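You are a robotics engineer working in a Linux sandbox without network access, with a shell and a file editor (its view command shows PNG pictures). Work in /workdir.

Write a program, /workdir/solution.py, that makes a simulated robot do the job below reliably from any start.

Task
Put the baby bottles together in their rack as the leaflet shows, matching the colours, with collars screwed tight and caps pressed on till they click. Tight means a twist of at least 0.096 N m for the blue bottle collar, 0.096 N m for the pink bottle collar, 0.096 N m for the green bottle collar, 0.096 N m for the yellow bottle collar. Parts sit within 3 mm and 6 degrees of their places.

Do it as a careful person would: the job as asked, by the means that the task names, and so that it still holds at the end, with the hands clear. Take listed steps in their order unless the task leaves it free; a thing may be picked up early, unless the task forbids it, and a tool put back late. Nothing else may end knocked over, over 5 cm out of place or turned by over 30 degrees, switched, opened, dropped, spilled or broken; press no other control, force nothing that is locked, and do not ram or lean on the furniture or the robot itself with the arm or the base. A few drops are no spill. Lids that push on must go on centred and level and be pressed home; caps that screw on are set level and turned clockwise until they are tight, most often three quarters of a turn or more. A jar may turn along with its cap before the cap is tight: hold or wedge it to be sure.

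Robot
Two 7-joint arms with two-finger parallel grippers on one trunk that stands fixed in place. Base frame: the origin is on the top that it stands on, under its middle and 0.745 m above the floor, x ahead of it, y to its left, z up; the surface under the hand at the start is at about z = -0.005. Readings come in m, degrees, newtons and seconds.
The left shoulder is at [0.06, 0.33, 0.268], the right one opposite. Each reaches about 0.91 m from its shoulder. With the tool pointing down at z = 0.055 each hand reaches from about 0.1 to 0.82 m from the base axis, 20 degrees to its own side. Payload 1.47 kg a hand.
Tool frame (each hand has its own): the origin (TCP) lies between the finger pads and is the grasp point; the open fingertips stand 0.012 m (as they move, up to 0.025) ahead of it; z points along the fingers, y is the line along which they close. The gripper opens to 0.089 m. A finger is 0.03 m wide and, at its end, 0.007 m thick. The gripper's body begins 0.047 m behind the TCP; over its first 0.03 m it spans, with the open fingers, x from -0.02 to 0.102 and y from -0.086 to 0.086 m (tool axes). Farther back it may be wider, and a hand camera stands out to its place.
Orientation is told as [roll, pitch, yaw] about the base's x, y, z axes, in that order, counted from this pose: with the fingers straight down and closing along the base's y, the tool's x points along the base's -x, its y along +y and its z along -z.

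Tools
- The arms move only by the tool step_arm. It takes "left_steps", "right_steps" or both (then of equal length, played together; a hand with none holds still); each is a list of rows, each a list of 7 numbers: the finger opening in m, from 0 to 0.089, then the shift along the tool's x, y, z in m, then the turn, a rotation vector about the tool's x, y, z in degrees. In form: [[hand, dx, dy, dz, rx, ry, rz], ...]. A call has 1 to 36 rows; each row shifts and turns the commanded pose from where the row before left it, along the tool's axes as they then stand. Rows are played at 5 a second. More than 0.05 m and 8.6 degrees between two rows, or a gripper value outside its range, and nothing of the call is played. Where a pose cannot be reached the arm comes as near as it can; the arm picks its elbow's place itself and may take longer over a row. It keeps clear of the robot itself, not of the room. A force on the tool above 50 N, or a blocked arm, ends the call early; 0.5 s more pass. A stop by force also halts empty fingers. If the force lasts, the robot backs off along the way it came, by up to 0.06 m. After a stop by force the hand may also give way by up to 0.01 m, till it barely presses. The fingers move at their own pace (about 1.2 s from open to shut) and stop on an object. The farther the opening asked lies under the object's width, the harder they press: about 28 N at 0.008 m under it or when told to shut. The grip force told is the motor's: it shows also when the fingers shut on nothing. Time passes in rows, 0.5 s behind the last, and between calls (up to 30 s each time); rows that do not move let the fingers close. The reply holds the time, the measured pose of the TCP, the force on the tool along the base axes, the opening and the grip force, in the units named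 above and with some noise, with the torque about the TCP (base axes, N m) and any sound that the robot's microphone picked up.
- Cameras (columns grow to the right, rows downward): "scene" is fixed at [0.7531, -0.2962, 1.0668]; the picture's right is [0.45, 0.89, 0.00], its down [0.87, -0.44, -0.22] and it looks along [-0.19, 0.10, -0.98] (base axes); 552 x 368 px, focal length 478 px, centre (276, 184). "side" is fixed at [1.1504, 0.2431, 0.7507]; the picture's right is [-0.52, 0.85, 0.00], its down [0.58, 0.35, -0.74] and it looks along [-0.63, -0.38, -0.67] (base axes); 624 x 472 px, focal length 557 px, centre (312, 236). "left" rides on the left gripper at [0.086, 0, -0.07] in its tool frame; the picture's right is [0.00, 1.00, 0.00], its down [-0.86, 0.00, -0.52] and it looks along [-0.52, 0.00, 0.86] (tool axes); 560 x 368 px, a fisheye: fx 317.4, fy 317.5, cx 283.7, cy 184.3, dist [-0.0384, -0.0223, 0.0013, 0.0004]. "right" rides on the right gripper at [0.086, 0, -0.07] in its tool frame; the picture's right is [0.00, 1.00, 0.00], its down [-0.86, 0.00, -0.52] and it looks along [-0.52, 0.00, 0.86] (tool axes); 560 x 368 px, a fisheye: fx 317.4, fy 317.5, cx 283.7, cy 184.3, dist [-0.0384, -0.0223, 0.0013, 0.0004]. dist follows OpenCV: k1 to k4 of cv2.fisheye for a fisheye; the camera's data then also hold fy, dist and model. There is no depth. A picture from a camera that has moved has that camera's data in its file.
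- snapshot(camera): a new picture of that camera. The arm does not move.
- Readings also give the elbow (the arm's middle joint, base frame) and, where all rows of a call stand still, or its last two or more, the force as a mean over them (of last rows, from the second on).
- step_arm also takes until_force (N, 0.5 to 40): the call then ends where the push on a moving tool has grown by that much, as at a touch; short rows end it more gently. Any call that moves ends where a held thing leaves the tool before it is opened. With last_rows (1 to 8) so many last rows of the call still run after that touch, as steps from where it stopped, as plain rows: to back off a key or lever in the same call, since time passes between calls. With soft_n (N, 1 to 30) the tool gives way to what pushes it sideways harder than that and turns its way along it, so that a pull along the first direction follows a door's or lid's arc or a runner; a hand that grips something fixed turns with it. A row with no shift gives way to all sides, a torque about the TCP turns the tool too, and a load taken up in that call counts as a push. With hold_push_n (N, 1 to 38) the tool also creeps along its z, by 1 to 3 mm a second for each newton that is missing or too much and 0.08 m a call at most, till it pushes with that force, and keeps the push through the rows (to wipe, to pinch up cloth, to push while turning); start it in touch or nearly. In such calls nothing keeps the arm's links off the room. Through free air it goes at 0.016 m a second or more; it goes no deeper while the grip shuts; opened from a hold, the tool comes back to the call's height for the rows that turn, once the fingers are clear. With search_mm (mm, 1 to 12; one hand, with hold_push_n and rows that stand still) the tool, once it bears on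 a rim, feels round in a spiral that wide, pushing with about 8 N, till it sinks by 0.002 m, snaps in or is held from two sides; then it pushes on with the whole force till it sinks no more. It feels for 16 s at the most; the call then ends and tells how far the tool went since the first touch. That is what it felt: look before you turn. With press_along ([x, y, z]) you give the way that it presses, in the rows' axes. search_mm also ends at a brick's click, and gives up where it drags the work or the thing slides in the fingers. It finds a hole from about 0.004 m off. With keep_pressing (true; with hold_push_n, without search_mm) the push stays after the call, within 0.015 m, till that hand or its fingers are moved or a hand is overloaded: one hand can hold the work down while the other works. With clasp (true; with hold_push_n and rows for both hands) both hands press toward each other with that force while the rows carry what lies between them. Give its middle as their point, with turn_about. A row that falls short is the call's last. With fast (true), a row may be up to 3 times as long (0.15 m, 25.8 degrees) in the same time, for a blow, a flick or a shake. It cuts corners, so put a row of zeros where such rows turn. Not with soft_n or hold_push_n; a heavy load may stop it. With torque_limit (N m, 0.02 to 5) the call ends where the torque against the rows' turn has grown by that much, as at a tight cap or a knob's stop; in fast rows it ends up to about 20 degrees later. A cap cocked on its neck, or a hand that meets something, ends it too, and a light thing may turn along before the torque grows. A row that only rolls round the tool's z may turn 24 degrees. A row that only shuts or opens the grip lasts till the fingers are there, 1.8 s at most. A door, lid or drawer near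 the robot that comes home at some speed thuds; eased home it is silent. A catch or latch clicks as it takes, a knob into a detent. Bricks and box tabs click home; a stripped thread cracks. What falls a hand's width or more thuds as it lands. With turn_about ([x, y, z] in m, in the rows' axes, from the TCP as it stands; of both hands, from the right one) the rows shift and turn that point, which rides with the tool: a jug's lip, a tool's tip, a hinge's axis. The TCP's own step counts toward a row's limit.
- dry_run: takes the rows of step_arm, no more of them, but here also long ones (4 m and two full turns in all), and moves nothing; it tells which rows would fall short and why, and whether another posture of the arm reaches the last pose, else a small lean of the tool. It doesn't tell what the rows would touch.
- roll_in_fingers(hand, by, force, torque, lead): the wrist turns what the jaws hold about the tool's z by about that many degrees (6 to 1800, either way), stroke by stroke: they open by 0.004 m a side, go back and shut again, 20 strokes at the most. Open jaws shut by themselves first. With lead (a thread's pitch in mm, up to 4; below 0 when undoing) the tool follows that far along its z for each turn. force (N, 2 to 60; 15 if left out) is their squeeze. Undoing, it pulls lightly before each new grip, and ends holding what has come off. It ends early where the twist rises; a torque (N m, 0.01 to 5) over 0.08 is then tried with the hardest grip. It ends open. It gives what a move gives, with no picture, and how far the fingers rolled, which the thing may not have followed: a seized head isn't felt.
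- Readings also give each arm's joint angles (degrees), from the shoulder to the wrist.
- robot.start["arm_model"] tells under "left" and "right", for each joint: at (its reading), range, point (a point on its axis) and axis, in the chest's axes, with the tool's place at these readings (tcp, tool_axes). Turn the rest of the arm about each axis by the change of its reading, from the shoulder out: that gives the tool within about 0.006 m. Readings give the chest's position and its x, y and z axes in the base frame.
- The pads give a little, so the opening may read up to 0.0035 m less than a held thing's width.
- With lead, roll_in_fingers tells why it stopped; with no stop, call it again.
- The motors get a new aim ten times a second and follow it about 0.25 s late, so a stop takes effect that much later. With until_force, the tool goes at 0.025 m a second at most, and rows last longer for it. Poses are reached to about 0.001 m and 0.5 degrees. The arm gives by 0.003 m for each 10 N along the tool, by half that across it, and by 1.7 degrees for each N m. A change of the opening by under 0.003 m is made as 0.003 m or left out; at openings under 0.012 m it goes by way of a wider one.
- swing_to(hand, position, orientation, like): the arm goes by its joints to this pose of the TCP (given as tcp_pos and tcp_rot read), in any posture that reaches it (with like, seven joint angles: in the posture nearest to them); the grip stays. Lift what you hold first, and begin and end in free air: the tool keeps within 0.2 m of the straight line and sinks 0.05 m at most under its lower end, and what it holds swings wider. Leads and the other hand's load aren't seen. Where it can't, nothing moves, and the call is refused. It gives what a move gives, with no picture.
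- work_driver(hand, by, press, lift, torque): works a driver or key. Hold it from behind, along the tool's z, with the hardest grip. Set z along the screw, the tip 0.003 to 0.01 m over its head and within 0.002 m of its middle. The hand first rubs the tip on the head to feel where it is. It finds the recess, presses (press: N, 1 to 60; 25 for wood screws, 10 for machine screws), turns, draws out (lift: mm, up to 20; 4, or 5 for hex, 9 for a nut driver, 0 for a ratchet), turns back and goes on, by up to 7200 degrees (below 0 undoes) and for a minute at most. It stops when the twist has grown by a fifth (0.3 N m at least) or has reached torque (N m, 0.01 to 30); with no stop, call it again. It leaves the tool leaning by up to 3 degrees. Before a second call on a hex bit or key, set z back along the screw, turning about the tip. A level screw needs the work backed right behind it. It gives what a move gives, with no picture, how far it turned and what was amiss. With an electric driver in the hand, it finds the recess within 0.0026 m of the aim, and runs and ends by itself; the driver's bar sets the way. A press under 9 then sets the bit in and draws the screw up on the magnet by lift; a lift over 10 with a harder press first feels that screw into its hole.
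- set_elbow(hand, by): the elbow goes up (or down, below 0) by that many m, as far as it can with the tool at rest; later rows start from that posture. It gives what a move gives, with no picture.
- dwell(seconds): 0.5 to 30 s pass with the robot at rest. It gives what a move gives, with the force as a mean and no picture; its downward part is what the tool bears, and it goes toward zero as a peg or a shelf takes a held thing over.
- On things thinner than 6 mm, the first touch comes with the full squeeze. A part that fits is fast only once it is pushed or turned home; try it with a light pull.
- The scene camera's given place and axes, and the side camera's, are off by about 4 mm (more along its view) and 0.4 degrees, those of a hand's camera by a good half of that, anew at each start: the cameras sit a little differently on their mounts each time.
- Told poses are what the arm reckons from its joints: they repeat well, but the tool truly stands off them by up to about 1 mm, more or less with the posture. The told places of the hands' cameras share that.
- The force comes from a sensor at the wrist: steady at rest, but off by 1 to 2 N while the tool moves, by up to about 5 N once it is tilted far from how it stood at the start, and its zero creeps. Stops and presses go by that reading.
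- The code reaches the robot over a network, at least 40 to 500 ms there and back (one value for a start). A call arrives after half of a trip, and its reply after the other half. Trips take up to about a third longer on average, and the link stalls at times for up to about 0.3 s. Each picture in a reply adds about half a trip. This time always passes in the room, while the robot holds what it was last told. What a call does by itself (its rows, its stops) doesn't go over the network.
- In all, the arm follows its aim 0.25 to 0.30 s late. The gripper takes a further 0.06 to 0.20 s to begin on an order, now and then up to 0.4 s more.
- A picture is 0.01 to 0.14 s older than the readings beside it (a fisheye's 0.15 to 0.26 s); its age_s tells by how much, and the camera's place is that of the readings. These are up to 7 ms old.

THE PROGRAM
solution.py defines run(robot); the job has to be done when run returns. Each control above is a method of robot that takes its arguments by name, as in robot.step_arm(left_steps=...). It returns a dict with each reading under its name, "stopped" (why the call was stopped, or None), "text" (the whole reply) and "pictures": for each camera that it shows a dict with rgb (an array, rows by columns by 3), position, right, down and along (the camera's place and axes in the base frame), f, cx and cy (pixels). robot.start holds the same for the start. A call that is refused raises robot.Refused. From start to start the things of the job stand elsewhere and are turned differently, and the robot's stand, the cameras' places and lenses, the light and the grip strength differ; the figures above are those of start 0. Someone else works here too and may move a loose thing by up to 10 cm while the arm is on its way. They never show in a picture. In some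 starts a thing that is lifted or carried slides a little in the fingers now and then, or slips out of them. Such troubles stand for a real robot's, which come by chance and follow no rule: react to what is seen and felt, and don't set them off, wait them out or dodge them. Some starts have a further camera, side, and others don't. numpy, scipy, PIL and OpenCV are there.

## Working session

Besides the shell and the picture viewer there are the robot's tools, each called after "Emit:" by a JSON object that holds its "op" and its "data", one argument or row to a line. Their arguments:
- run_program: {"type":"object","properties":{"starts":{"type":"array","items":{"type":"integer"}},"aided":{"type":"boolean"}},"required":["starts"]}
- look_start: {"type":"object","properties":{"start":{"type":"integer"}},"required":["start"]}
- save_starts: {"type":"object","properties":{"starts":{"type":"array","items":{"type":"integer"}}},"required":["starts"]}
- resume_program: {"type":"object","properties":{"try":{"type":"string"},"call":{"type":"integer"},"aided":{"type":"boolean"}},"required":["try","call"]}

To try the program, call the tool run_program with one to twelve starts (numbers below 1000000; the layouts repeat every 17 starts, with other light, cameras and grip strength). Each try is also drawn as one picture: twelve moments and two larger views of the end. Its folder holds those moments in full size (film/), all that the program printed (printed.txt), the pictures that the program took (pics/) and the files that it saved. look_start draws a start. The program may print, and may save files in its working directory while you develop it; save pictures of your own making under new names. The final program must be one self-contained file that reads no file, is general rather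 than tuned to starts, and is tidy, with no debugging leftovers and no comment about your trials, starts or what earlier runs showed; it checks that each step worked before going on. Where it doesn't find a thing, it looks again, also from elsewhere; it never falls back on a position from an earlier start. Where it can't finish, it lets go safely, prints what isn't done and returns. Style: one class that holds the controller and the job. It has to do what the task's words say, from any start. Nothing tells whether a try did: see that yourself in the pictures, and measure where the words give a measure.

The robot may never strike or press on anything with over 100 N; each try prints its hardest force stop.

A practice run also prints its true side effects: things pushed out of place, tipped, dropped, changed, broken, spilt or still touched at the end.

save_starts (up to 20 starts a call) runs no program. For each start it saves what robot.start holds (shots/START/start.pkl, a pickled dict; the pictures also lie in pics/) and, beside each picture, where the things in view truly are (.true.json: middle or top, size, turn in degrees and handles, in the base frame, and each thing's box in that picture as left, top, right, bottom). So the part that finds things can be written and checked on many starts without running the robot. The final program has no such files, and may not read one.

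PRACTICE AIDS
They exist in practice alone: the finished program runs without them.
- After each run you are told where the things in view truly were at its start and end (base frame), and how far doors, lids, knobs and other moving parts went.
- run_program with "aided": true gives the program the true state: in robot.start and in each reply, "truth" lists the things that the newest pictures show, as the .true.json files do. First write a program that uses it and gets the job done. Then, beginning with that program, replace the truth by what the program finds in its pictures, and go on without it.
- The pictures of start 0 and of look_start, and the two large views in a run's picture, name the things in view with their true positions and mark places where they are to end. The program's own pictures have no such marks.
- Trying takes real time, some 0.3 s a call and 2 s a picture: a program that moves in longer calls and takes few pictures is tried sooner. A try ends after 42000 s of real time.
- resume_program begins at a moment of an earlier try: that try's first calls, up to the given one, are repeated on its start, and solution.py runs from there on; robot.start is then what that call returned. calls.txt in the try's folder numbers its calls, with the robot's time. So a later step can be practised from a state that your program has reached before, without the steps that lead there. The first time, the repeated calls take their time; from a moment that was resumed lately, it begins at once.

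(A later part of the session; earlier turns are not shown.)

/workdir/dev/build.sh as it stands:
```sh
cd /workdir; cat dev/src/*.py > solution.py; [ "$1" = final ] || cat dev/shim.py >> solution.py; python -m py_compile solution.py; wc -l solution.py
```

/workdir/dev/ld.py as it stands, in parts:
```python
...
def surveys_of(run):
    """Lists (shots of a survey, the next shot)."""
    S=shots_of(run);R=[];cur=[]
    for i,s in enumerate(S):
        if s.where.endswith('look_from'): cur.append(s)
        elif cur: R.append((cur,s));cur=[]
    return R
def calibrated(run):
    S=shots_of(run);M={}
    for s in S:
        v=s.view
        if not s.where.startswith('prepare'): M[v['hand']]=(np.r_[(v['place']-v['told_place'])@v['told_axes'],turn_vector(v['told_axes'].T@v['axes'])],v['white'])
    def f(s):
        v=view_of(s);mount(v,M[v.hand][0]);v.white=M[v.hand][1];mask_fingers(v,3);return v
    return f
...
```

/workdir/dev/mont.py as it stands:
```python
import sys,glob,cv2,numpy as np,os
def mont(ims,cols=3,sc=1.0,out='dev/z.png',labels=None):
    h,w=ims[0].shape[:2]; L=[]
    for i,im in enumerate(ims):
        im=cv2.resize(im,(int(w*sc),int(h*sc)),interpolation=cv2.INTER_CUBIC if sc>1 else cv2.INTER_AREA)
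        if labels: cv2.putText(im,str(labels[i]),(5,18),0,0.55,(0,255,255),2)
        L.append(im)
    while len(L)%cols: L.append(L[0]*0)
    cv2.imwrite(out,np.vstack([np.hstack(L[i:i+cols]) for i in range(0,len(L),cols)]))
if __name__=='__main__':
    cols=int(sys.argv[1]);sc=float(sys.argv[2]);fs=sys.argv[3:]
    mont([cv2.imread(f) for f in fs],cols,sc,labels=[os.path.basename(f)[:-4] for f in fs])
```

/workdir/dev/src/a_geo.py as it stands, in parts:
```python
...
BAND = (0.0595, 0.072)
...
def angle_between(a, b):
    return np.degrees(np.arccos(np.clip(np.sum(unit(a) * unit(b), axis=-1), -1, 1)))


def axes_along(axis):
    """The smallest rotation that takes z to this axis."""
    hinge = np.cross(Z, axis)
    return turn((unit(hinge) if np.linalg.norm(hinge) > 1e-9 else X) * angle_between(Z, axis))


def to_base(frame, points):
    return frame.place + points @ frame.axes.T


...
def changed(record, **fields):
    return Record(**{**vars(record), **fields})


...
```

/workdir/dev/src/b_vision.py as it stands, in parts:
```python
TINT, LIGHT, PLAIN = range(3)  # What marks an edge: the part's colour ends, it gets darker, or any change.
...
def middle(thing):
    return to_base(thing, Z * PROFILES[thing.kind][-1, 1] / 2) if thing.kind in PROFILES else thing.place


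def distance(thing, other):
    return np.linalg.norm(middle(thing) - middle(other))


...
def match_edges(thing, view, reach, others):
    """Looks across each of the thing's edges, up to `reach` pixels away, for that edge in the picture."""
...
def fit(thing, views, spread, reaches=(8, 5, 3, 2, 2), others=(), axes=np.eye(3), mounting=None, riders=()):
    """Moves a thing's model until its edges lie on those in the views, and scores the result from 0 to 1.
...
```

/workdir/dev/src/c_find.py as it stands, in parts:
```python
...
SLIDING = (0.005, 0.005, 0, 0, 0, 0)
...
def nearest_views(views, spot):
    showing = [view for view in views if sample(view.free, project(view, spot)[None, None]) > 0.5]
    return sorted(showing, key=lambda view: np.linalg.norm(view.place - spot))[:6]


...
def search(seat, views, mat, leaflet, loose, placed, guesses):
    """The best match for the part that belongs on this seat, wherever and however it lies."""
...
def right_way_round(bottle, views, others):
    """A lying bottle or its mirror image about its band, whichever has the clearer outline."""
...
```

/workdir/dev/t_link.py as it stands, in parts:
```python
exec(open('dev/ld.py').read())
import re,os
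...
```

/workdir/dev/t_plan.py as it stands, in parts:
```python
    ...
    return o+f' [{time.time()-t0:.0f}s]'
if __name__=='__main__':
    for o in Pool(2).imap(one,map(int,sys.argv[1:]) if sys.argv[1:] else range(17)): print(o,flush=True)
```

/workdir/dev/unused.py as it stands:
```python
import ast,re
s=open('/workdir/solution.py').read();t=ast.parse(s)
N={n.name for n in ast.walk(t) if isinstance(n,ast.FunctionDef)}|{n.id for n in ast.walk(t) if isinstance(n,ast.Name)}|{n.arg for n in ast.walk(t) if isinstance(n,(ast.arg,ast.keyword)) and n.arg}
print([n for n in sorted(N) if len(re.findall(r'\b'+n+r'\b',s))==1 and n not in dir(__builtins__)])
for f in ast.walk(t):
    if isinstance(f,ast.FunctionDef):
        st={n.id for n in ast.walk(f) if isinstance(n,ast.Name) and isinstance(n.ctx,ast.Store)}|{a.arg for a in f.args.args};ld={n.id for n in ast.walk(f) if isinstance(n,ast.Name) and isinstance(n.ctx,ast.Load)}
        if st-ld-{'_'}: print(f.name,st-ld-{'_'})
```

```bash
cd /workdir && export OMP_NUM_THREADS=1 OPENBLAS_NUM_THREADS=1 && cat > dev/t_way.py <<'E'
exec(open('dev/ld.py').read())
import re,os
from multiprocessing import Pool
cv2.setNumThreads(1)
def both(b,views,others):
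    def cl(g):
        M=[m for v in views if (m:=match_edges(g,v,2,others))]
        return np.minimum(np.concatenate([[0],*(m.strength[m.roles==PLAIN] for m in M)]),50).mean()
    m=changed(b,place=to_base(b,Z*sum(BAND)),axes=axes_along(-b.axes[:,2]));m=fit(m,views,(.003,.003,.003,3,3,3),(5,3,2,2),others)
    back=right_way_round(m,views,others)
    return f'{cl(b):.0f}/{cl(m):.0f}({fit(b,views,SLIDING,(2,2),others).score:.2f}/{m.score:.2f})'+('' if distance(back,b)<.003 else '!')
def one(run):
    o=[];f=calibrated(run);seen=[]
    for cur,nxt in surveys_of(run):
        for b in nxt.parts:
            if b.kind=='bottle' and 35<angle_between(b.axes[:,2],Z)<145 and not hasattr(b,'grip'):
                V=nearest_views([f(s) for s in cur],middle(b));oth=[p for p in nxt.parts if p is not b]
                o.append(f'{nxt.n}{b.colour[0]}:'+both(b,V,oth))
    return run+' '+' '.join(o)
if __name__=='__main__':
    R=[d.split('/')[1] for d in sorted(glob.glob('runs/0[23]*/log.txt')) if re.search(r'^     bottle .* tilt (8|9)\d\.',open(d).read(),re.M) and os.path.exists(d.replace('log.txt','pics'))]
    for o in Pool(2).imap(one,R): print(o,flush=True)
E
python dev/t_way.py
```

```text
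021_start12 173p:40/20(0.76/0.64) 314p:41/20(0.88/0.61) 798p:43/22(0.70/0.68) 849p:22/44(0.72/0.69)! 849g:41/20(0.90/0.58) 1098p:42/19(0.76/0.74) 1098g:40/18(0.89/0.57)
021_start14 56g:34/25(0.77/0.51) 168g:41/22(0.85/0.58) 211g:44/21(0.80/0.61) 258g:43/20(0.80/0.61) 306g:44/22(0.79/0.61) 354g:43/21(0.79/0.62) 402g:43/21(0.79/0.62) 450g:44/22(0.80/0.62) 509g:39/21(0.89/0.70) 509y:45/19(0.86/0.67) 559g:44/19(0.81/0.63) 559y:45/19(0.86/0.67) 611y:44/19(0.86/0.67)
021_start24 56p:33/21(0.81/0.52) 135p:44/18(0.77/0.69)
021_start32 189y:46/21(0.82/0.73)
021_start5 99b:45/19(0.90/0.63)
021_start8 372g:35/21(0.82/0.51) 419g:41/19(0.81/0.52)
022_start102 100b:45/19(0.92/0.61)
022_start106 56p:39/27(0.81/0.52) 56y:34/19(0.90/0.74) 138p:46/19(0.89/0.63) 138y:34/19(0.88/0.74) 255y:44/22(0.83/0.59)
022_start108 56b:36/25(0.80/0.56) 56y:43/27(0.83/0.57) 106b:45/16(0.86/0.58) 106y:43/28(0.82/0.50)
022_start109 56p:29/20(0.80/0.52) 137p:48/19(0.77/0.70) 291y:49/20(0.87/0.77) 341y:46/19(0.84/0.67)
023_start112 126p:44/20(0.73/0.68)
023_start116 56g:33/26(0.76/0.50) 170g:43/22(0.87/0.56)
024_start140 56p:37/23(0.83/0.53) 56y:29/18(0.88/0.74) 94b:43/23(0.89/0.65) 94p:31/22(0.81/0.54) 94y:31/19(0.86/0.74) 144b:42/17(0.77/0.70) 144p:32/23(0.82/0.54) 144y:31/19(0.85/0.73) 194p:31/22(0.82/0.53) 194y:30/18(0.84/0.74) 276p:47/18(0.90/0.67) 276y:31/19(0.86/0.73) 393y:38/21(0.83/0.60)
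024_start141 102b:43/32(0.70/0.68)
024_start150 56g:40/24(0.79/0.50) 170g:43/22(0.84/0.55)
024_start151 166g:39/20(0.88/0.60) 216g:22/44(0.74/0.74)! 259g:22/44(0.74/0.74)! 359g:42/22(0.71/0.76)
028_start159 56b:33/22(0.82/0.54) 56y:42/26(0.89/0.58) 106b:47/15(0.92/0.57) 106y:41/25(0.87/0.51) 208y:42/24(0.88/0.51)
028_start160 56p:37/21(0.81/0.51) 137p:49/20(0.79/0.68)
028_start208 56p:37/26(0.82/0.54) 56y:34/19(0.90/0.76) 138p:46/20(0.89/0.64) 138y:32/19(0.88/0.75)
030_start154 128p:25/43(0.74/0.71)! 166p:44/26(0.70/0.74)
030_start160 56p:37/21(0.82/0.52) 141p:44/23(0.83/0.54)
030_start177 56p:31/21(0.80/0.49) 142p:48/21(0.79/0.70)
```

```bash
cd /workdir && sh dev/build.sh final && python dev/unused.py; awk 'length>120' solution.py | wc -l; grep -n -i -E "open\(|pickle|truth|shim|debug" solution.py; cp solution.py dev/bak/final_031.py; md5sum solution.py; ls dev/drop*.txt
```

```text
1460 solution.py
['__init__', 'borderMode', 'indexing', 'initial', 'like', 'search_mm', 'seconds', 'torque_limit']
0
3a478f448274bc75fc5acad83a9df293  solution.py
dev/drop_off.txt
```

Emit:
{"op": "run_program", "data": {
  "starts": [300,301,302,303,304,305,306,307,308]
}}

```text
start 300: the program ran to its end; ended at 1489 s after 834 calls; force stops 0; side effects: none; picture: runs/031_start300/film.png
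truly, at the start (base frame, m): blue baby bottle middle [0.542, -0.434, 0.058], turned -147.0 degrees; bottle teat middle [0.676, -0.042, 0.02], turned -150.0 degrees; pink baby bottle middle [0.69, 0.043, 0.049], turned -80.0 degrees; bottle teat middle [0.581, -0.12, 0.029], turned 83.0 degrees; green baby bottle middle [0.54, 0.268, 0.058], turned 46.0 degrees; bottle teat middle [0.538, -0.055, 0.029], turned 158.0 degrees; yellow baby bottle middle [0.377, -0.399, 0.058], turned 16.0 degrees; bottle teat middle [0.66, 0.119, 0.029], turned -178.0 degrees; blue bottle collar middle [0.567, 0.05, 0.018], turned -14.0 degrees; blue bottle cap middle [0.518, -0.308, 0.029], turned -70.0 degrees; pink bottle collar middle [0.651, -0.134, 0.014], turned -138.0 degrees; pink bottle cap middle [0.657, 0.295, 0.025], turned 0.0 degrees; green bottle collar middle [0.559, -0.223, 0.018], turned 124.0 degrees; green bottle cap middle [0.353, -0.193, 0.029], turned -129.0 degrees; yellow bottle collar middle [0.369, -0.051, 0.018], turned 21.0 degrees; yellow bottle cap middle [0.378, 0.278, 0.025], turned -156.0 degrees
truly, at the end (base frame, m): blue baby bottle middle [0.438, -0.179, 0.063], turned 159.0 degrees; bottle teat middle [0.457, -0.024, 0.129], turned -142.0 degrees; pink baby bottle middle [0.448, -0.103, 0.063], turned 55.0 degrees; bottle teat middle [0.439, -0.179, 0.129], turned -14.0 degrees; green baby bottle middle [0.457, -0.024, 0.063], turned -86.0 degrees; bottle teat middle [0.448, -0.103, 0.129], turned 98.0 degrees; yellow baby bottle middle [0.464, 0.053, 0.063], turned -49.0 degrees; bottle teat middle [0.463, 0.053, 0.129], turned -33.0 degrees; blue bottle collar middle [0.438, -0.179, 0.111], turned 125.0 degrees; blue bottle cap middle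 [0.438, -0.179, 0.136], turned 11.0 degrees; pink bottle collar middle [0.448, -0.103, 0.111], turned 163.0 degrees; pink bottle cap middle [0.448, -0.103, 0.136], turned 7.0 degrees; green bottle collar middle [0.457, -0.024, 0.111], turned 143.0 degrees; green bottle cap middle [0.457, -0.024, 0.136], turned 132.0 degrees; yellow bottle collar middle [0.464, 0.053, 0.111], turned 165.0 degrees; yellow bottle cap middle [0.464, 0.053, 0.136], turned 103.0 degrees
The cap for the pink place: it slipped out of the fingers.
All four bottles are put together.

start 301: the program ran to its end; ended at 1324 s after 780 calls; force stops 0; side effects: none; picture: runs/031_start301/film.png
truly, at the start (base frame, m): blue baby bottle middle [0.698, -0.213, 0.055], turned -164.0 degrees; bottle teat middle [0.774, -0.174, 0.017], turned -62.0 degrees; pink baby bottle middle [0.476, 0.348, 0.055], turned -177.0 degrees; bottle teat middle [0.65, 0.052, 0.026], turned 98.0 degrees; green baby bottle middle [0.552, 0.337, 0.055], turned -173.0 degrees; bottle teat middle [0.602, 0.101, 0.026], turned -103.0 degrees; yellow baby bottle middle [0.603, -0.16, 0.055], turned 98.0 degrees; bottle teat middle [0.432, 0.023, 0.026], turned 158.0 degrees; blue bottle collar middle [0.623, 0.22, 0.015], turned 98.0 degrees; blue bottle cap middle [0.73, -0.012, 0.022], turned -121.0 degrees; pink bottle collar middle [0.464, -0.154, 0.015], turned -40.0 degrees; pink bottle cap middle [0.663, 0.461, 0.021], turned 128.0 degrees; green bottle collar middle [0.617, -0.027, 0.015], turned -173.0 degrees; green bottle cap middle [0.45, -0.239, 0.024], turned 172.0 degrees; yellow bottle collar middle [0.369, 0.338, 0.012], turned 114.0 degrees; yellow bottle cap middle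 [0.713, 0.137, 0.022], turned -80.0 degrees
truly, at the end (base frame, m): blue baby bottle middle [0.527, -0.045, 0.06], turned -106.0 degrees; bottle teat middle [0.528, -0.046, 0.126], turned 5.0 degrees; pink baby bottle middle [0.517, 0.032, 0.06], turned 84.0 degrees; bottle teat middle [0.505, 0.11, 0.126], turned -104.0 degrees; green baby bottle middle [0.505, 0.11, 0.06], turned -45.0 degrees; bottle teat middle [0.496, 0.189, 0.126], turned 49.0 degrees; yellow baby bottle middle [0.496, 0.188, 0.06], turned -93.0 degrees; bottle teat middle [0.517, 0.031, 0.126], turned 53.0 degrees; blue bottle collar middle [0.527, -0.045, 0.108], turned 19.0 degrees; blue bottle cap middle [0.527, -0.045, 0.133], turned 170.0 degrees; pink bottle collar middle [0.517, 0.032, 0.108], turned -99.0 degrees; pink bottle cap middle [0.517, 0.032, 0.133], turned 29.0 degrees; green bottle collar middle [0.505, 0.11, 0.108], turned -49.0 degrees; green bottle cap middle [0.505, 0.11, 0.133], turned -95.0 degrees; yellow bottle collar middle [0.496, 0.188, 0.108], turned -125.0 degrees; yellow bottle cap middle [0.496, 0.188, 0.133], turned -169.0 degrees
The bottle for the blue place: it is no longer where it was.
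All four bottles are put together.

start 302: the program ran to its end; ended at 1739 s after 995 calls; force stops 0; side effects: none; picture: runs/031_start302/film.png
truly, at the start (base frame, m): blue baby bottle middle [0.62, -0.216, 0.054], turned -56.0 degrees; bottle teat middle [0.74, 0.014, 0.019], turned 72.0 degrees; pink baby bottle middle [0.492, 0.342, 0.054], turned 30.0 degrees; bottle teat middle [0.614, 0.069, 0.025], turned -48.0 degrees; green baby bottle middle [0.451, 0.071, 0.054], turned -97.0 degrees; bottle teat middle [0.623, -0.001, 0.025], turned 124.0 degrees; yellow baby bottle middle [0.532, -0.316, 0.054], turned -179.0 degrees; bottle teat middle [0.416, 0.284, 0.016], turned 5.0 degrees; blue bottle collar middle [0.684, 0.222, 0.014], turned 178.0 degrees; blue bottle cap middle [0.607, -0.318, 0.025], turned 111.0 degrees; pink bottle collar middle [0.756, -0.205, 0.005], turned 64.0 degrees; pink bottle cap middle [0.587, 0.359, 0.025], turned -82.0 degrees; green bottle collar middle [0.638, -0.103, 0.014], turned -56.0 degrees; green bottle cap middle [0.433, -0.301, 0.022], turned -48.0 degrees; yellow bottle collar middle [0.772, 0.096, 0.005], turned 104.0 degrees; yellow bottle cap middle [0.733, 0.301, 0.022], turned -132.0 degrees
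truly, at the end (base frame, m): blue baby bottle middle [0.535, -0.103, 0.059], turned -137.0 degrees; bottle teat middle [0.535, -0.027, 0.125], turned 1.0 degrees; pink baby bottle middle [0.535, -0.027, 0.059], turned 146.0 degrees; bottle teat middle [0.536, 0.05, 0.125], turned 58.0 degrees; green baby bottle middle [0.535, 0.051, 0.059], turned -62.0 degrees; bottle teat middle [0.535, -0.103, 0.125], turned -140.0 degrees; yellow baby bottle middle [0.535, 0.13, 0.059], turned 115.0 degrees; bottle teat middle [0.536, 0.13, 0.125], turned 113.0 degrees; blue bottle collar middle [0.535, -0.103, 0.107], turned -41.0 degrees; blue bottle cap middle [0.535, -0.103, 0.132], turned -160.0 degrees; pink bottle collar middle [0.535, -0.027, 0.107], turned -20.0 degrees; pink bottle cap middle [0.535, -0.027, 0.132], turned 179.0 degrees; green bottle collar middle [0.535, 0.051, 0.107], turned -154.0 degrees; green bottle cap middle [0.535, 0.051, 0.132], turned 45.0 degrees; yellow bottle collar middle [0.535, 0.13, 0.107], turned -120.0 degrees; yellow bottle cap middle [0.535, 0.13, 0.132], turned 136.0 degrees
The bottle for the green place: it slipped out of the fingers.
The bottle for the green place: it slipped out of the fingers.
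All four bottles are put together.

start 303: the program ran to its end; ended at 1467 s after 889 calls; force stops 0; side effects: none; picture: runs/031_start303/film.png
truly, at the start (base frame, m): blue baby bottle middle [0.568, -0.309, 0.053], turned -158.0 degrees; bottle teat middle [0.682, -0.309, 0.025], turned 120.0 degrees; pink baby bottle middle [0.457, 0.241, 0.053], turned 171.0 degrees; bottle teat middle [0.575, -0.022, 0.025], turned -93.0 degrees; green baby bottle middle [0.331, 0.287, 0.02], turned -97.0 degrees; bottle teat middle [0.655, 0.002, 0.025], turned 108.0 degrees; yellow baby bottle middle [0.37, -0.285, 0.044], turned 9.0 degrees; bottle teat middle [0.424, -0.037, 0.025], turned 158.0 degrees; blue bottle collar middle [0.633, 0.163, 0.013], turned -113.0 degrees; blue bottle cap middle [0.718, -0.218, 0.016], turned -125.0 degrees; pink bottle collar middle [0.705, -0.092, 0.009], turned -1.0 degrees; pink bottle cap middle [0.56, 0.28, 0.025], turned -162.0 degrees; green bottle collar middle [0.52, -0.205, 0.013], turned 46.0 degrees; green bottle cap middle [0.477, -0.327, 0.025], turned 135.0 degrees; yellow bottle collar middle [0.732, 0.01, 0.004], turned 138.0 degrees; yellow bottle cap middle [0.687, 0.303, 0.025], turned -143.0 degrees
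truly, at the end (base frame, m): blue baby bottle middle [0.5, -0.115, 0.058], turned 69.0 degrees; bottle teat middle [0.499, -0.115, 0.125], turned -11.0 degrees; pink baby bottle middle [0.5, -0.039, 0.058], turned 38.0 degrees; bottle teat middle [0.501, 0.04, 0.125], turned -154.0 degrees; green baby bottle middle [0.501, 0.04, 0.058], turned 150.0 degrees; bottle teat middle [0.501, 0.117, 0.125], turned 16.0 degrees; yellow baby bottle middle [0.501, 0.116, 0.058], turned -63.0 degrees; bottle teat middle [0.501, -0.04, 0.125], turned 35.0 degrees; blue bottle collar middle [0.5, -0.115, 0.107], turned -38.0 degrees; blue bottle cap middle [0.5, -0.115, 0.131], turned -46.0 degrees; pink bottle collar middle [0.5, -0.039, 0.107], turned 28.0 degrees; pink bottle cap middle [0.5, -0.039, 0.131], turned 118.0 degrees; green bottle collar middle [0.501, 0.04, 0.107], turned -48.0 degrees; green bottle cap middle [0.501, 0.04, 0.131], turned -136.0 degrees; yellow bottle collar middle [0.501, 0.116, 0.107], turned 51.0 degrees; yellow bottle cap middle [0.501, 0.116, 0.131], turned 137.0 degrees
The teat for the green place: it is no longer where it was.
All four bottles are put together.

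start 304: the program ran to its end; ended at 1414 s after 831 calls; force stops 0; side effects: none; picture: runs/031_start304/film.png
truly, at the start (base frame, m): blue baby bottle middle [0.365, -0.196, 0.057], turned 65.0 degrees; bottle teat middle [0.64, -0.408, 0.019], turned -97.0 degrees; pink baby bottle middle [0.338, 0.211, 0.048], turned 119.0 degrees; bottle teat middle [0.562, 0.028, 0.028], turned -26.0 degrees; green baby bottle middle [0.652, 0.122, 0.057], turned 158.0 degrees; bottle teat middle [0.621, -0.007, 0.028], turned 148.0 degrees; yellow baby bottle middle [0.394, -0.37, 0.057], turned -2.0 degrees; bottle teat middle [0.651, 0.31, 0.023], turned 118.0 degrees; blue bottle collar middle [0.576, 0.097, 0.017], turned 96.0 degrees; blue bottle cap middle [0.681, -0.215, 0.019], turned 7.0 degrees; pink bottle collar middle [0.655, -0.136, 0.016], turned 167.0 degrees; pink bottle cap middle [0.484, 0.304, 0.028], turned 90.0 degrees; green bottle collar middle [0.563, -0.209, 0.017], turned 92.0 degrees; green bottle cap middle [0.523, -0.427, 0.026], turned -21.0 degrees; yellow bottle collar middle [0.735, 0.198, 0.008], turned -39.0 degrees; yellow bottle cap middle [0.531, 0.215, 0.028], turned 134.0 degrees
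truly, at the end (base frame, m): blue baby bottle middle [0.459, -0.163, 0.062], turned -35.0 degrees; bottle teat middle [0.459, -0.164, 0.128], turned -154.0 degrees; pink baby bottle middle [0.469, -0.086, 0.062], turned 95.0 degrees; bottle teat middle [0.475, -0.008, 0.128], turned 18.0 degrees; green baby bottle middle [0.476, -0.008, 0.062], turned 6.0 degrees; bottle teat middle [0.468, -0.086, 0.128], turned 134.0 degrees; yellow baby bottle middle [0.487, 0.068, 0.062], turned -61.0 degrees; bottle teat middle [0.487, 0.069, 0.128], turned 137.0 degrees; blue bottle collar middle [0.459, -0.163, 0.11], turned -161.0 degrees; blue bottle cap middle [0.459, -0.163, 0.135], turned 86.0 degrees; pink bottle collar middle [0.469, -0.086, 0.11], turned -147.0 degrees; pink bottle cap middle [0.469, -0.086, 0.135], turned 11.0 degrees; green bottle collar middle [0.476, -0.008, 0.11], turned 79.0 degrees; green bottle cap middle [0.476, -0.008, 0.135], turned 158.0 degrees; yellow bottle collar middle [0.487, 0.068, 0.11], turned 98.0 degrees; yellow bottle cap middle [0.487, 0.068, 0.135], turned 54.0 degrees
The teat for the blue place: it is no longer where it was.
All four bottles are put together.

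start 305: the program ran to its end; ended at 1516 s after 793 calls; force stops 0; side effects: none; picture: runs/031_start305/film.png
truly, at the start (base frame, m): blue baby bottle middle [0.476, -0.304, 0.049], turned -134.0 degrees; bottle teat middle [0.584, -0.325, 0.02], turned -160.0 degrees; pink baby bottle middle [0.454, 0.204, 0.049], turned -97.0 degrees; bottle teat middle [0.569, -0.081, 0.02], turned 76.0 degrees; green baby bottle middle [0.385, -0.121, 0.049], turned 65.0 degrees; bottle teat middle [0.617, 0.051, 0.02], turned 11.0 degrees; yellow baby bottle middle [0.683, -0.161, 0.04], turned 17.0 degrees; bottle teat middle [0.682, -0.083, 0.015], turned -108.0 degrees; blue bottle collar middle [0.635, 0.143, 0.009], turned -114.0 degrees; blue bottle cap middle [0.669, -0.367, 0.011], turned 85.0 degrees; pink bottle collar middle [0.674, -0.286, 0.0], turned 138.0 degrees; pink bottle cap middle [0.552, 0.291, 0.02], turned -77.0 degrees; green bottle collar middle [0.598, -0.194, 0.009], turned 83.0 degrees; green bottle cap middle [0.543, -0.44, 0.016], turned -161.0 degrees; yellow bottle collar middle [0.408, 0.109, 0.009], turned -82.0 degrees; yellow bottle cap middle [0.666, 0.278, 0.02], turned -77.0 degrees
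truly, at the end (base frame, m): blue baby bottle middle [0.47, -0.164, 0.054], turned 161.0 degrees; bottle teat middle [0.47, -0.165, 0.12], turned 135.0 degrees; pink baby bottle middle [0.478, -0.087, 0.054], turned 163.0 degrees; bottle teat middle [0.488, -0.009, 0.12], turned 94.0 degrees; green baby bottle middle [0.488, -0.009, 0.054], turned 92.0 degrees; bottle teat middle [0.496, 0.068, 0.12], turned -81.0 degrees; yellow baby bottle middle [0.496, 0.068, 0.054], turned -59.0 degrees; bottle teat middle [0.478, -0.087, 0.12], turned -162.0 degrees; blue bottle collar middle [0.47, -0.164, 0.102], turned 23.0 degrees; blue bottle cap middle [0.47, -0.164, 0.127], turned 164.0 degrees; pink bottle collar middle [0.478, -0.087, 0.102], turned 89.0 degrees; pink bottle cap middle [0.478, -0.087, 0.127], turned -175.0 degrees; green bottle collar middle [0.488, -0.009, 0.102], turned 121.0 degrees; green bottle cap middle [0.488, -0.009, 0.127], turned 17.0 degrees; yellow bottle collar middle [0.496, 0.068, 0.102], turned -153.0 degrees; yellow bottle cap middle [0.496, 0.068, 0.127], turned -167.0 degrees
All four bottles are put together.

start 306: the program ran to its end; ended at 1438 s after 753 calls; force stops 0; side effects: none; picture: runs/031_start306/film.png
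truly, at the start (base frame, m): blue baby bottle middle [0.398, -0.36, 0.056], turned -20.0 degrees; bottle teat middle [0.649, -0.471, 0.019], turned -109.0 degrees; pink baby bottle middle [0.729, 0.12, 0.056], turned 67.0 degrees; bottle teat middle [0.624, -0.151, 0.028], turned -141.0 degrees; green baby bottle middle [0.61, 0.101, 0.056], turned 37.0 degrees; bottle teat middle [0.634, -0.075, 0.028], turned -163.0 degrees; yellow baby bottle middle [0.707, -0.321, 0.047], turned -22.0 degrees; bottle teat middle [0.718, -0.241, 0.019], turned 175.0 degrees; blue bottle collar middle [0.679, -0.008, 0.016], turned 168.0 degrees; blue bottle cap middle [0.391, -0.465, 0.026], turned -25.0 degrees; pink bottle collar middle [0.398, -0.201, 0.016], turned -152.0 degrees; pink bottle cap middle [0.389, 0.225, 0.019], turned 108.0 degrees; green bottle collar middle [0.573, -0.246, 0.016], turned -99.0 degrees; green bottle cap middle [0.563, -0.476, 0.028], turned -19.0 degrees; yellow bottle collar middle [0.781, -0.02, 0.007], turned -142.0 degrees; yellow bottle cap middle [0.749, -0.102, 0.019], turned 97.0 degrees
truly, at the end (base frame, m): blue baby bottle middle [0.482, -0.227, 0.061], turned -91.0 degrees; bottle teat middle [0.482, -0.227, 0.128], turned -172.0 degrees; pink baby bottle middle [0.501, -0.152, 0.061], turned -180.0 degrees; bottle teat middle [0.521, -0.076, 0.128], turned 130.0 degrees; green baby bottle middle [0.52, -0.076, 0.061], turned 161.0 degrees; bottle teat middle [0.54, -0.001, 0.128], turned 110.0 degrees; yellow baby bottle middle [0.54, 0.0, 0.061], turned -92.0 degrees; bottle teat middle [0.502, -0.151, 0.128], turned 77.0 degrees; blue bottle collar middle [0.482, -0.227, 0.11], turned 67.0 degrees; blue bottle cap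 middle [0.482, -0.227, 0.134], turned 152.0 degrees; pink bottle collar middle [0.501, -0.152, 0.11], turned -174.0 degrees; pink bottle cap middle [0.501, -0.152, 0.134], turned -33.0 degrees; green bottle collar middle [0.52, -0.076, 0.11], turned -170.0 degrees; green bottle cap middle [0.52, -0.076, 0.134], turned 71.0 degrees; yellow bottle collar middle [0.54, 0.0, 0.11], turned -8.0 degrees; yellow bottle cap middle [0.54, 0.0, 0.134], turned 155.0 degrees
All four bottles are put together.

start 307: the program ran to its end; ended at 1274 s after 741 calls; force stops 0; side effects: none; picture: runs/031_start307/film.png
truly, at the start (base frame, m): blue baby bottle middle [0.501, -0.407, 0.052], turned -129.0 degrees; bottle teat middle [0.639, -0.433, 0.015], turned -25.0 degrees; pink baby bottle middle [0.448, 0.224, 0.052], turned 87.0 degrees; bottle teat middle [0.552, -0.147, 0.024], turned -135.0 degrees; green baby bottle middle [0.382, -0.051, 0.052], turned -131.0 degrees; bottle teat middle [0.567, -0.019, 0.024], turned 2.0 degrees; yellow baby bottle middle [0.354, -0.334, 0.052], turned -136.0 degrees; bottle teat middle [0.617, 0.118, 0.024], turned 109.0 degrees; blue bottle collar middle [0.575, 0.042, 0.012], turned -26.0 degrees; blue bottle cap middle [0.349, -0.235, 0.024], turned -69.0 degrees; pink bottle collar middle [0.563, -0.323, 0.012], turned -80.0 degrees; pink bottle cap middle [0.669, -0.139, 0.019], turned 6.0 degrees; green bottle collar middle [0.57, -0.081, 0.012], turned -95.0 degrees; green bottle cap middle [0.676, -0.223, 0.015], turned -105.0 degrees; yellow bottle collar middle [0.61, 0.284, 0.009], turned 93.0 degrees; yellow bottle cap middle [0.696, 0.042, 0.02], turned 132.0 degrees
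truly, at the end (base frame, m): blue baby bottle middle [0.452, -0.185, 0.057], turned -130.0 degrees; bottle teat middle [0.453, -0.184, 0.124], turned -24.0 degrees; pink baby bottle middle [0.465, -0.108, 0.057], turned -7.0 degrees; bottle teat middle [0.465, -0.108, 0.124], turned -60.0 degrees; green baby bottle middle [0.478, -0.032, 0.057], turned 18.0 degrees; bottle teat middle [0.478, -0.031, 0.124], turned -110.0 degrees; yellow baby bottle middle [0.49, 0.046, 0.057], turned 152.0 degrees; bottle teat middle [0.489, 0.046, 0.124], turned -116.0 degrees; blue bottle collar middle [0.452, -0.185, 0.105], turned 143.0 degrees; blue bottle cap middle [0.452, -0.185, 0.13], turned 21.0 degrees; pink bottle collar middle [0.465, -0.108, 0.105], turned -14.0 degrees; pink bottle cap middle [0.465, -0.108, 0.13], turned 96.0 degrees; green bottle collar middle [0.478, -0.032, 0.105], turned 168.0 degrees; green bottle cap middle [0.478, -0.032, 0.13], turned -16.0 degrees; yellow bottle collar middle [0.49, 0.046, 0.105], turned 127.0 degrees; yellow bottle cap middle [0.49, 0.046, 0.13], turned 53.0 degrees
All four bottles are put together.

start 308: the program ran to its end; ended at 1492 s after 747 calls; force stops 0; side effects: none; picture: runs/031_start308/film.png
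truly, at the start (base frame, m): blue baby bottle middle [0.533, -0.166, 0.05], turned -91.0 degrees; bottle teat middle [0.664, 0.156, 0.012], turned -108.0 degrees; pink baby bottle middle [0.341, 0.24, 0.05], turned -171.0 degrees; bottle teat middle [0.531, 0.086, 0.021], turned -103.0 degrees; green baby bottle middle [0.544, 0.31, 0.05], turned 72.0 degrees; bottle teat middle [0.585, 0.1, 0.021], turned 97.0 degrees; yellow baby bottle middle [0.675, -0.224, 0.05], turned 119.0 degrees; bottle teat middle [0.391, 0.364, 0.021], turned -76.0 degrees; blue bottle collar middle [0.538, 0.221, 0.01], turned 20.0 degrees; blue bottle cap middle [0.652, -0.317, 0.017], turned 18.0 degrees; pink bottle collar middle [0.383, -0.041, 0.01], turned 161.0 degrees; pink bottle cap middle [0.522, 0.392, 0.021], turned -172.0 degrees; green bottle collar middle [0.565, -0.065, 0.01], turned -131.0 degrees; green bottle cap middle [0.406, -0.288, 0.021], turned 108.0 degrees; yellow bottle collar middle [0.583, 0.423, 0.007], turned -87.0 degrees; yellow bottle cap middle [0.652, 0.259, 0.012], turned -55.0 degrees
truly, at the end (base frame, m): blue baby bottle middle [0.471, -0.073, 0.055], turned 140.0 degrees; bottle teat middle [0.453, 0.081, 0.121], turned 154.0 degrees; pink baby bottle middle [0.462, 0.003, 0.055], turned -27.0 degrees; bottle teat middle [0.47, -0.073, 0.121], turned -30.0 degrees; green baby bottle middle [0.453, 0.081, 0.055], turned -42.0 degrees; bottle teat middle [0.461, 0.004, 0.121], turned -123.0 degrees; yellow baby bottle middle [0.443, 0.16, 0.055], turned 54.0 degrees; bottle teat middle [0.442, 0.16, 0.121], turned 49.0 degrees; blue bottle collar middle [0.471, -0.073, 0.103], turned 117.0 degrees; blue bottle cap middle [0.471, -0.073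, 0.128], turned -172.0 degrees; pink bottle collar middle [0.462, 0.003, 0.103], turned 133.0 degrees; pink bottle cap middle [0.462, 0.003, 0.128], turned 99.0 degrees; green bottle collar middle [0.453, 0.081, 0.103], turned 155.0 degrees; green bottle cap middle [0.453, 0.081, 0.128], turned -158.0 degrees; yellow bottle collar middle [0.443, 0.16, 0.103], turned -8.0 degrees; yellow bottle cap middle [0.443, 0.16, 0.128], turned -134.0 degrees
All four bottles are put together.
```

View /workdir/runs/031_start302/film.png

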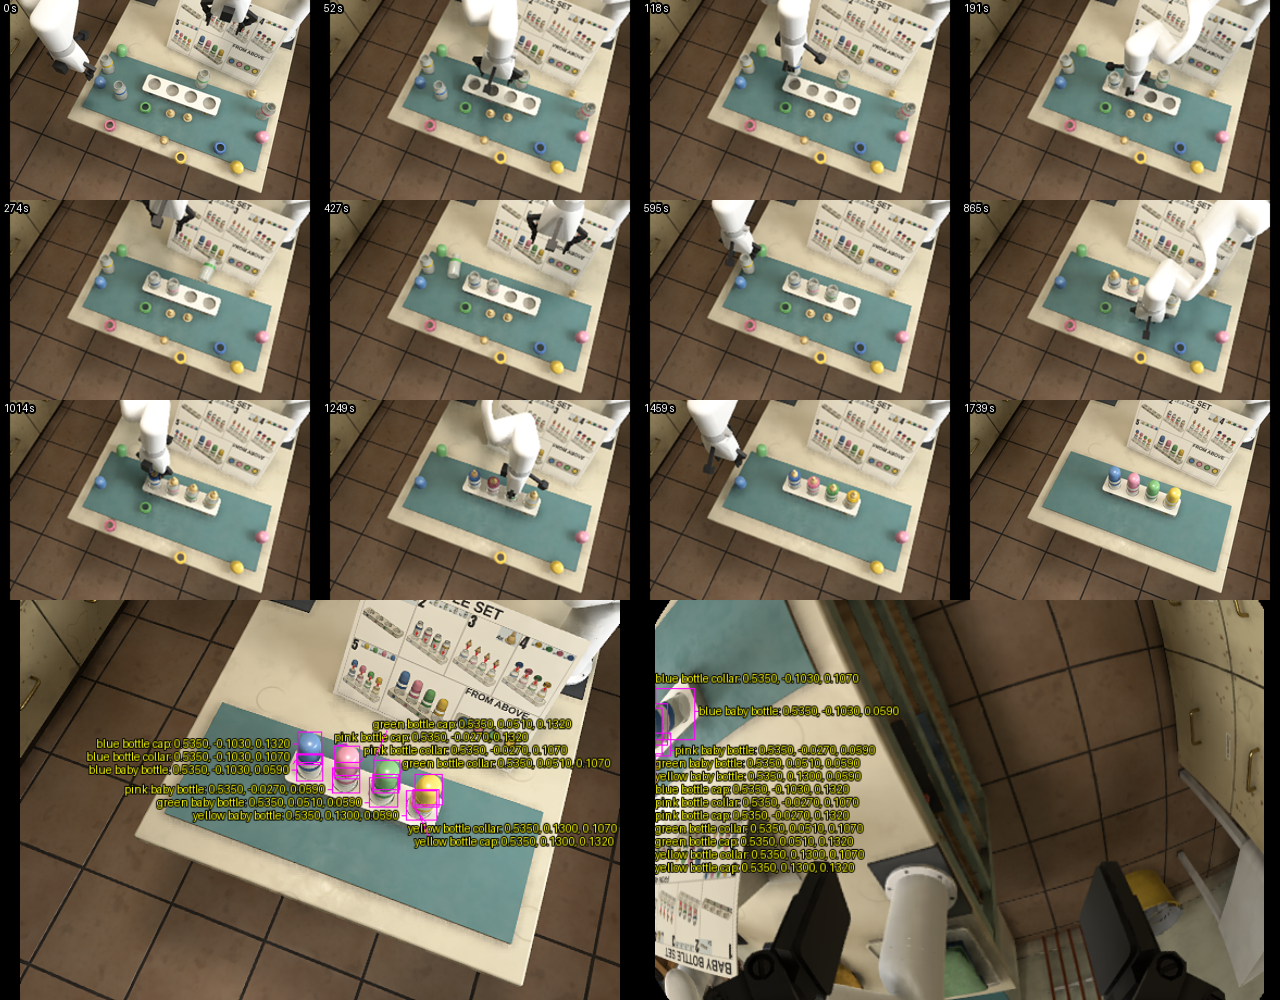

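```bash
cd /workdir && ls runs/031_start302 runs/031_start302/film | head -40
```

```text
runs/031_start302:
calls.txt
film
film.png
pics
printed.txt
solution.py

runs/031_start302/film:
00_0s.png
01_52s.png
02_118s.png
03_191s.png
04_274s.png
05_427s.png
06_595s.png
07_865s.png
08_1014s.png
09_1249s.png
10_1459s.png
11_1739s.png
```

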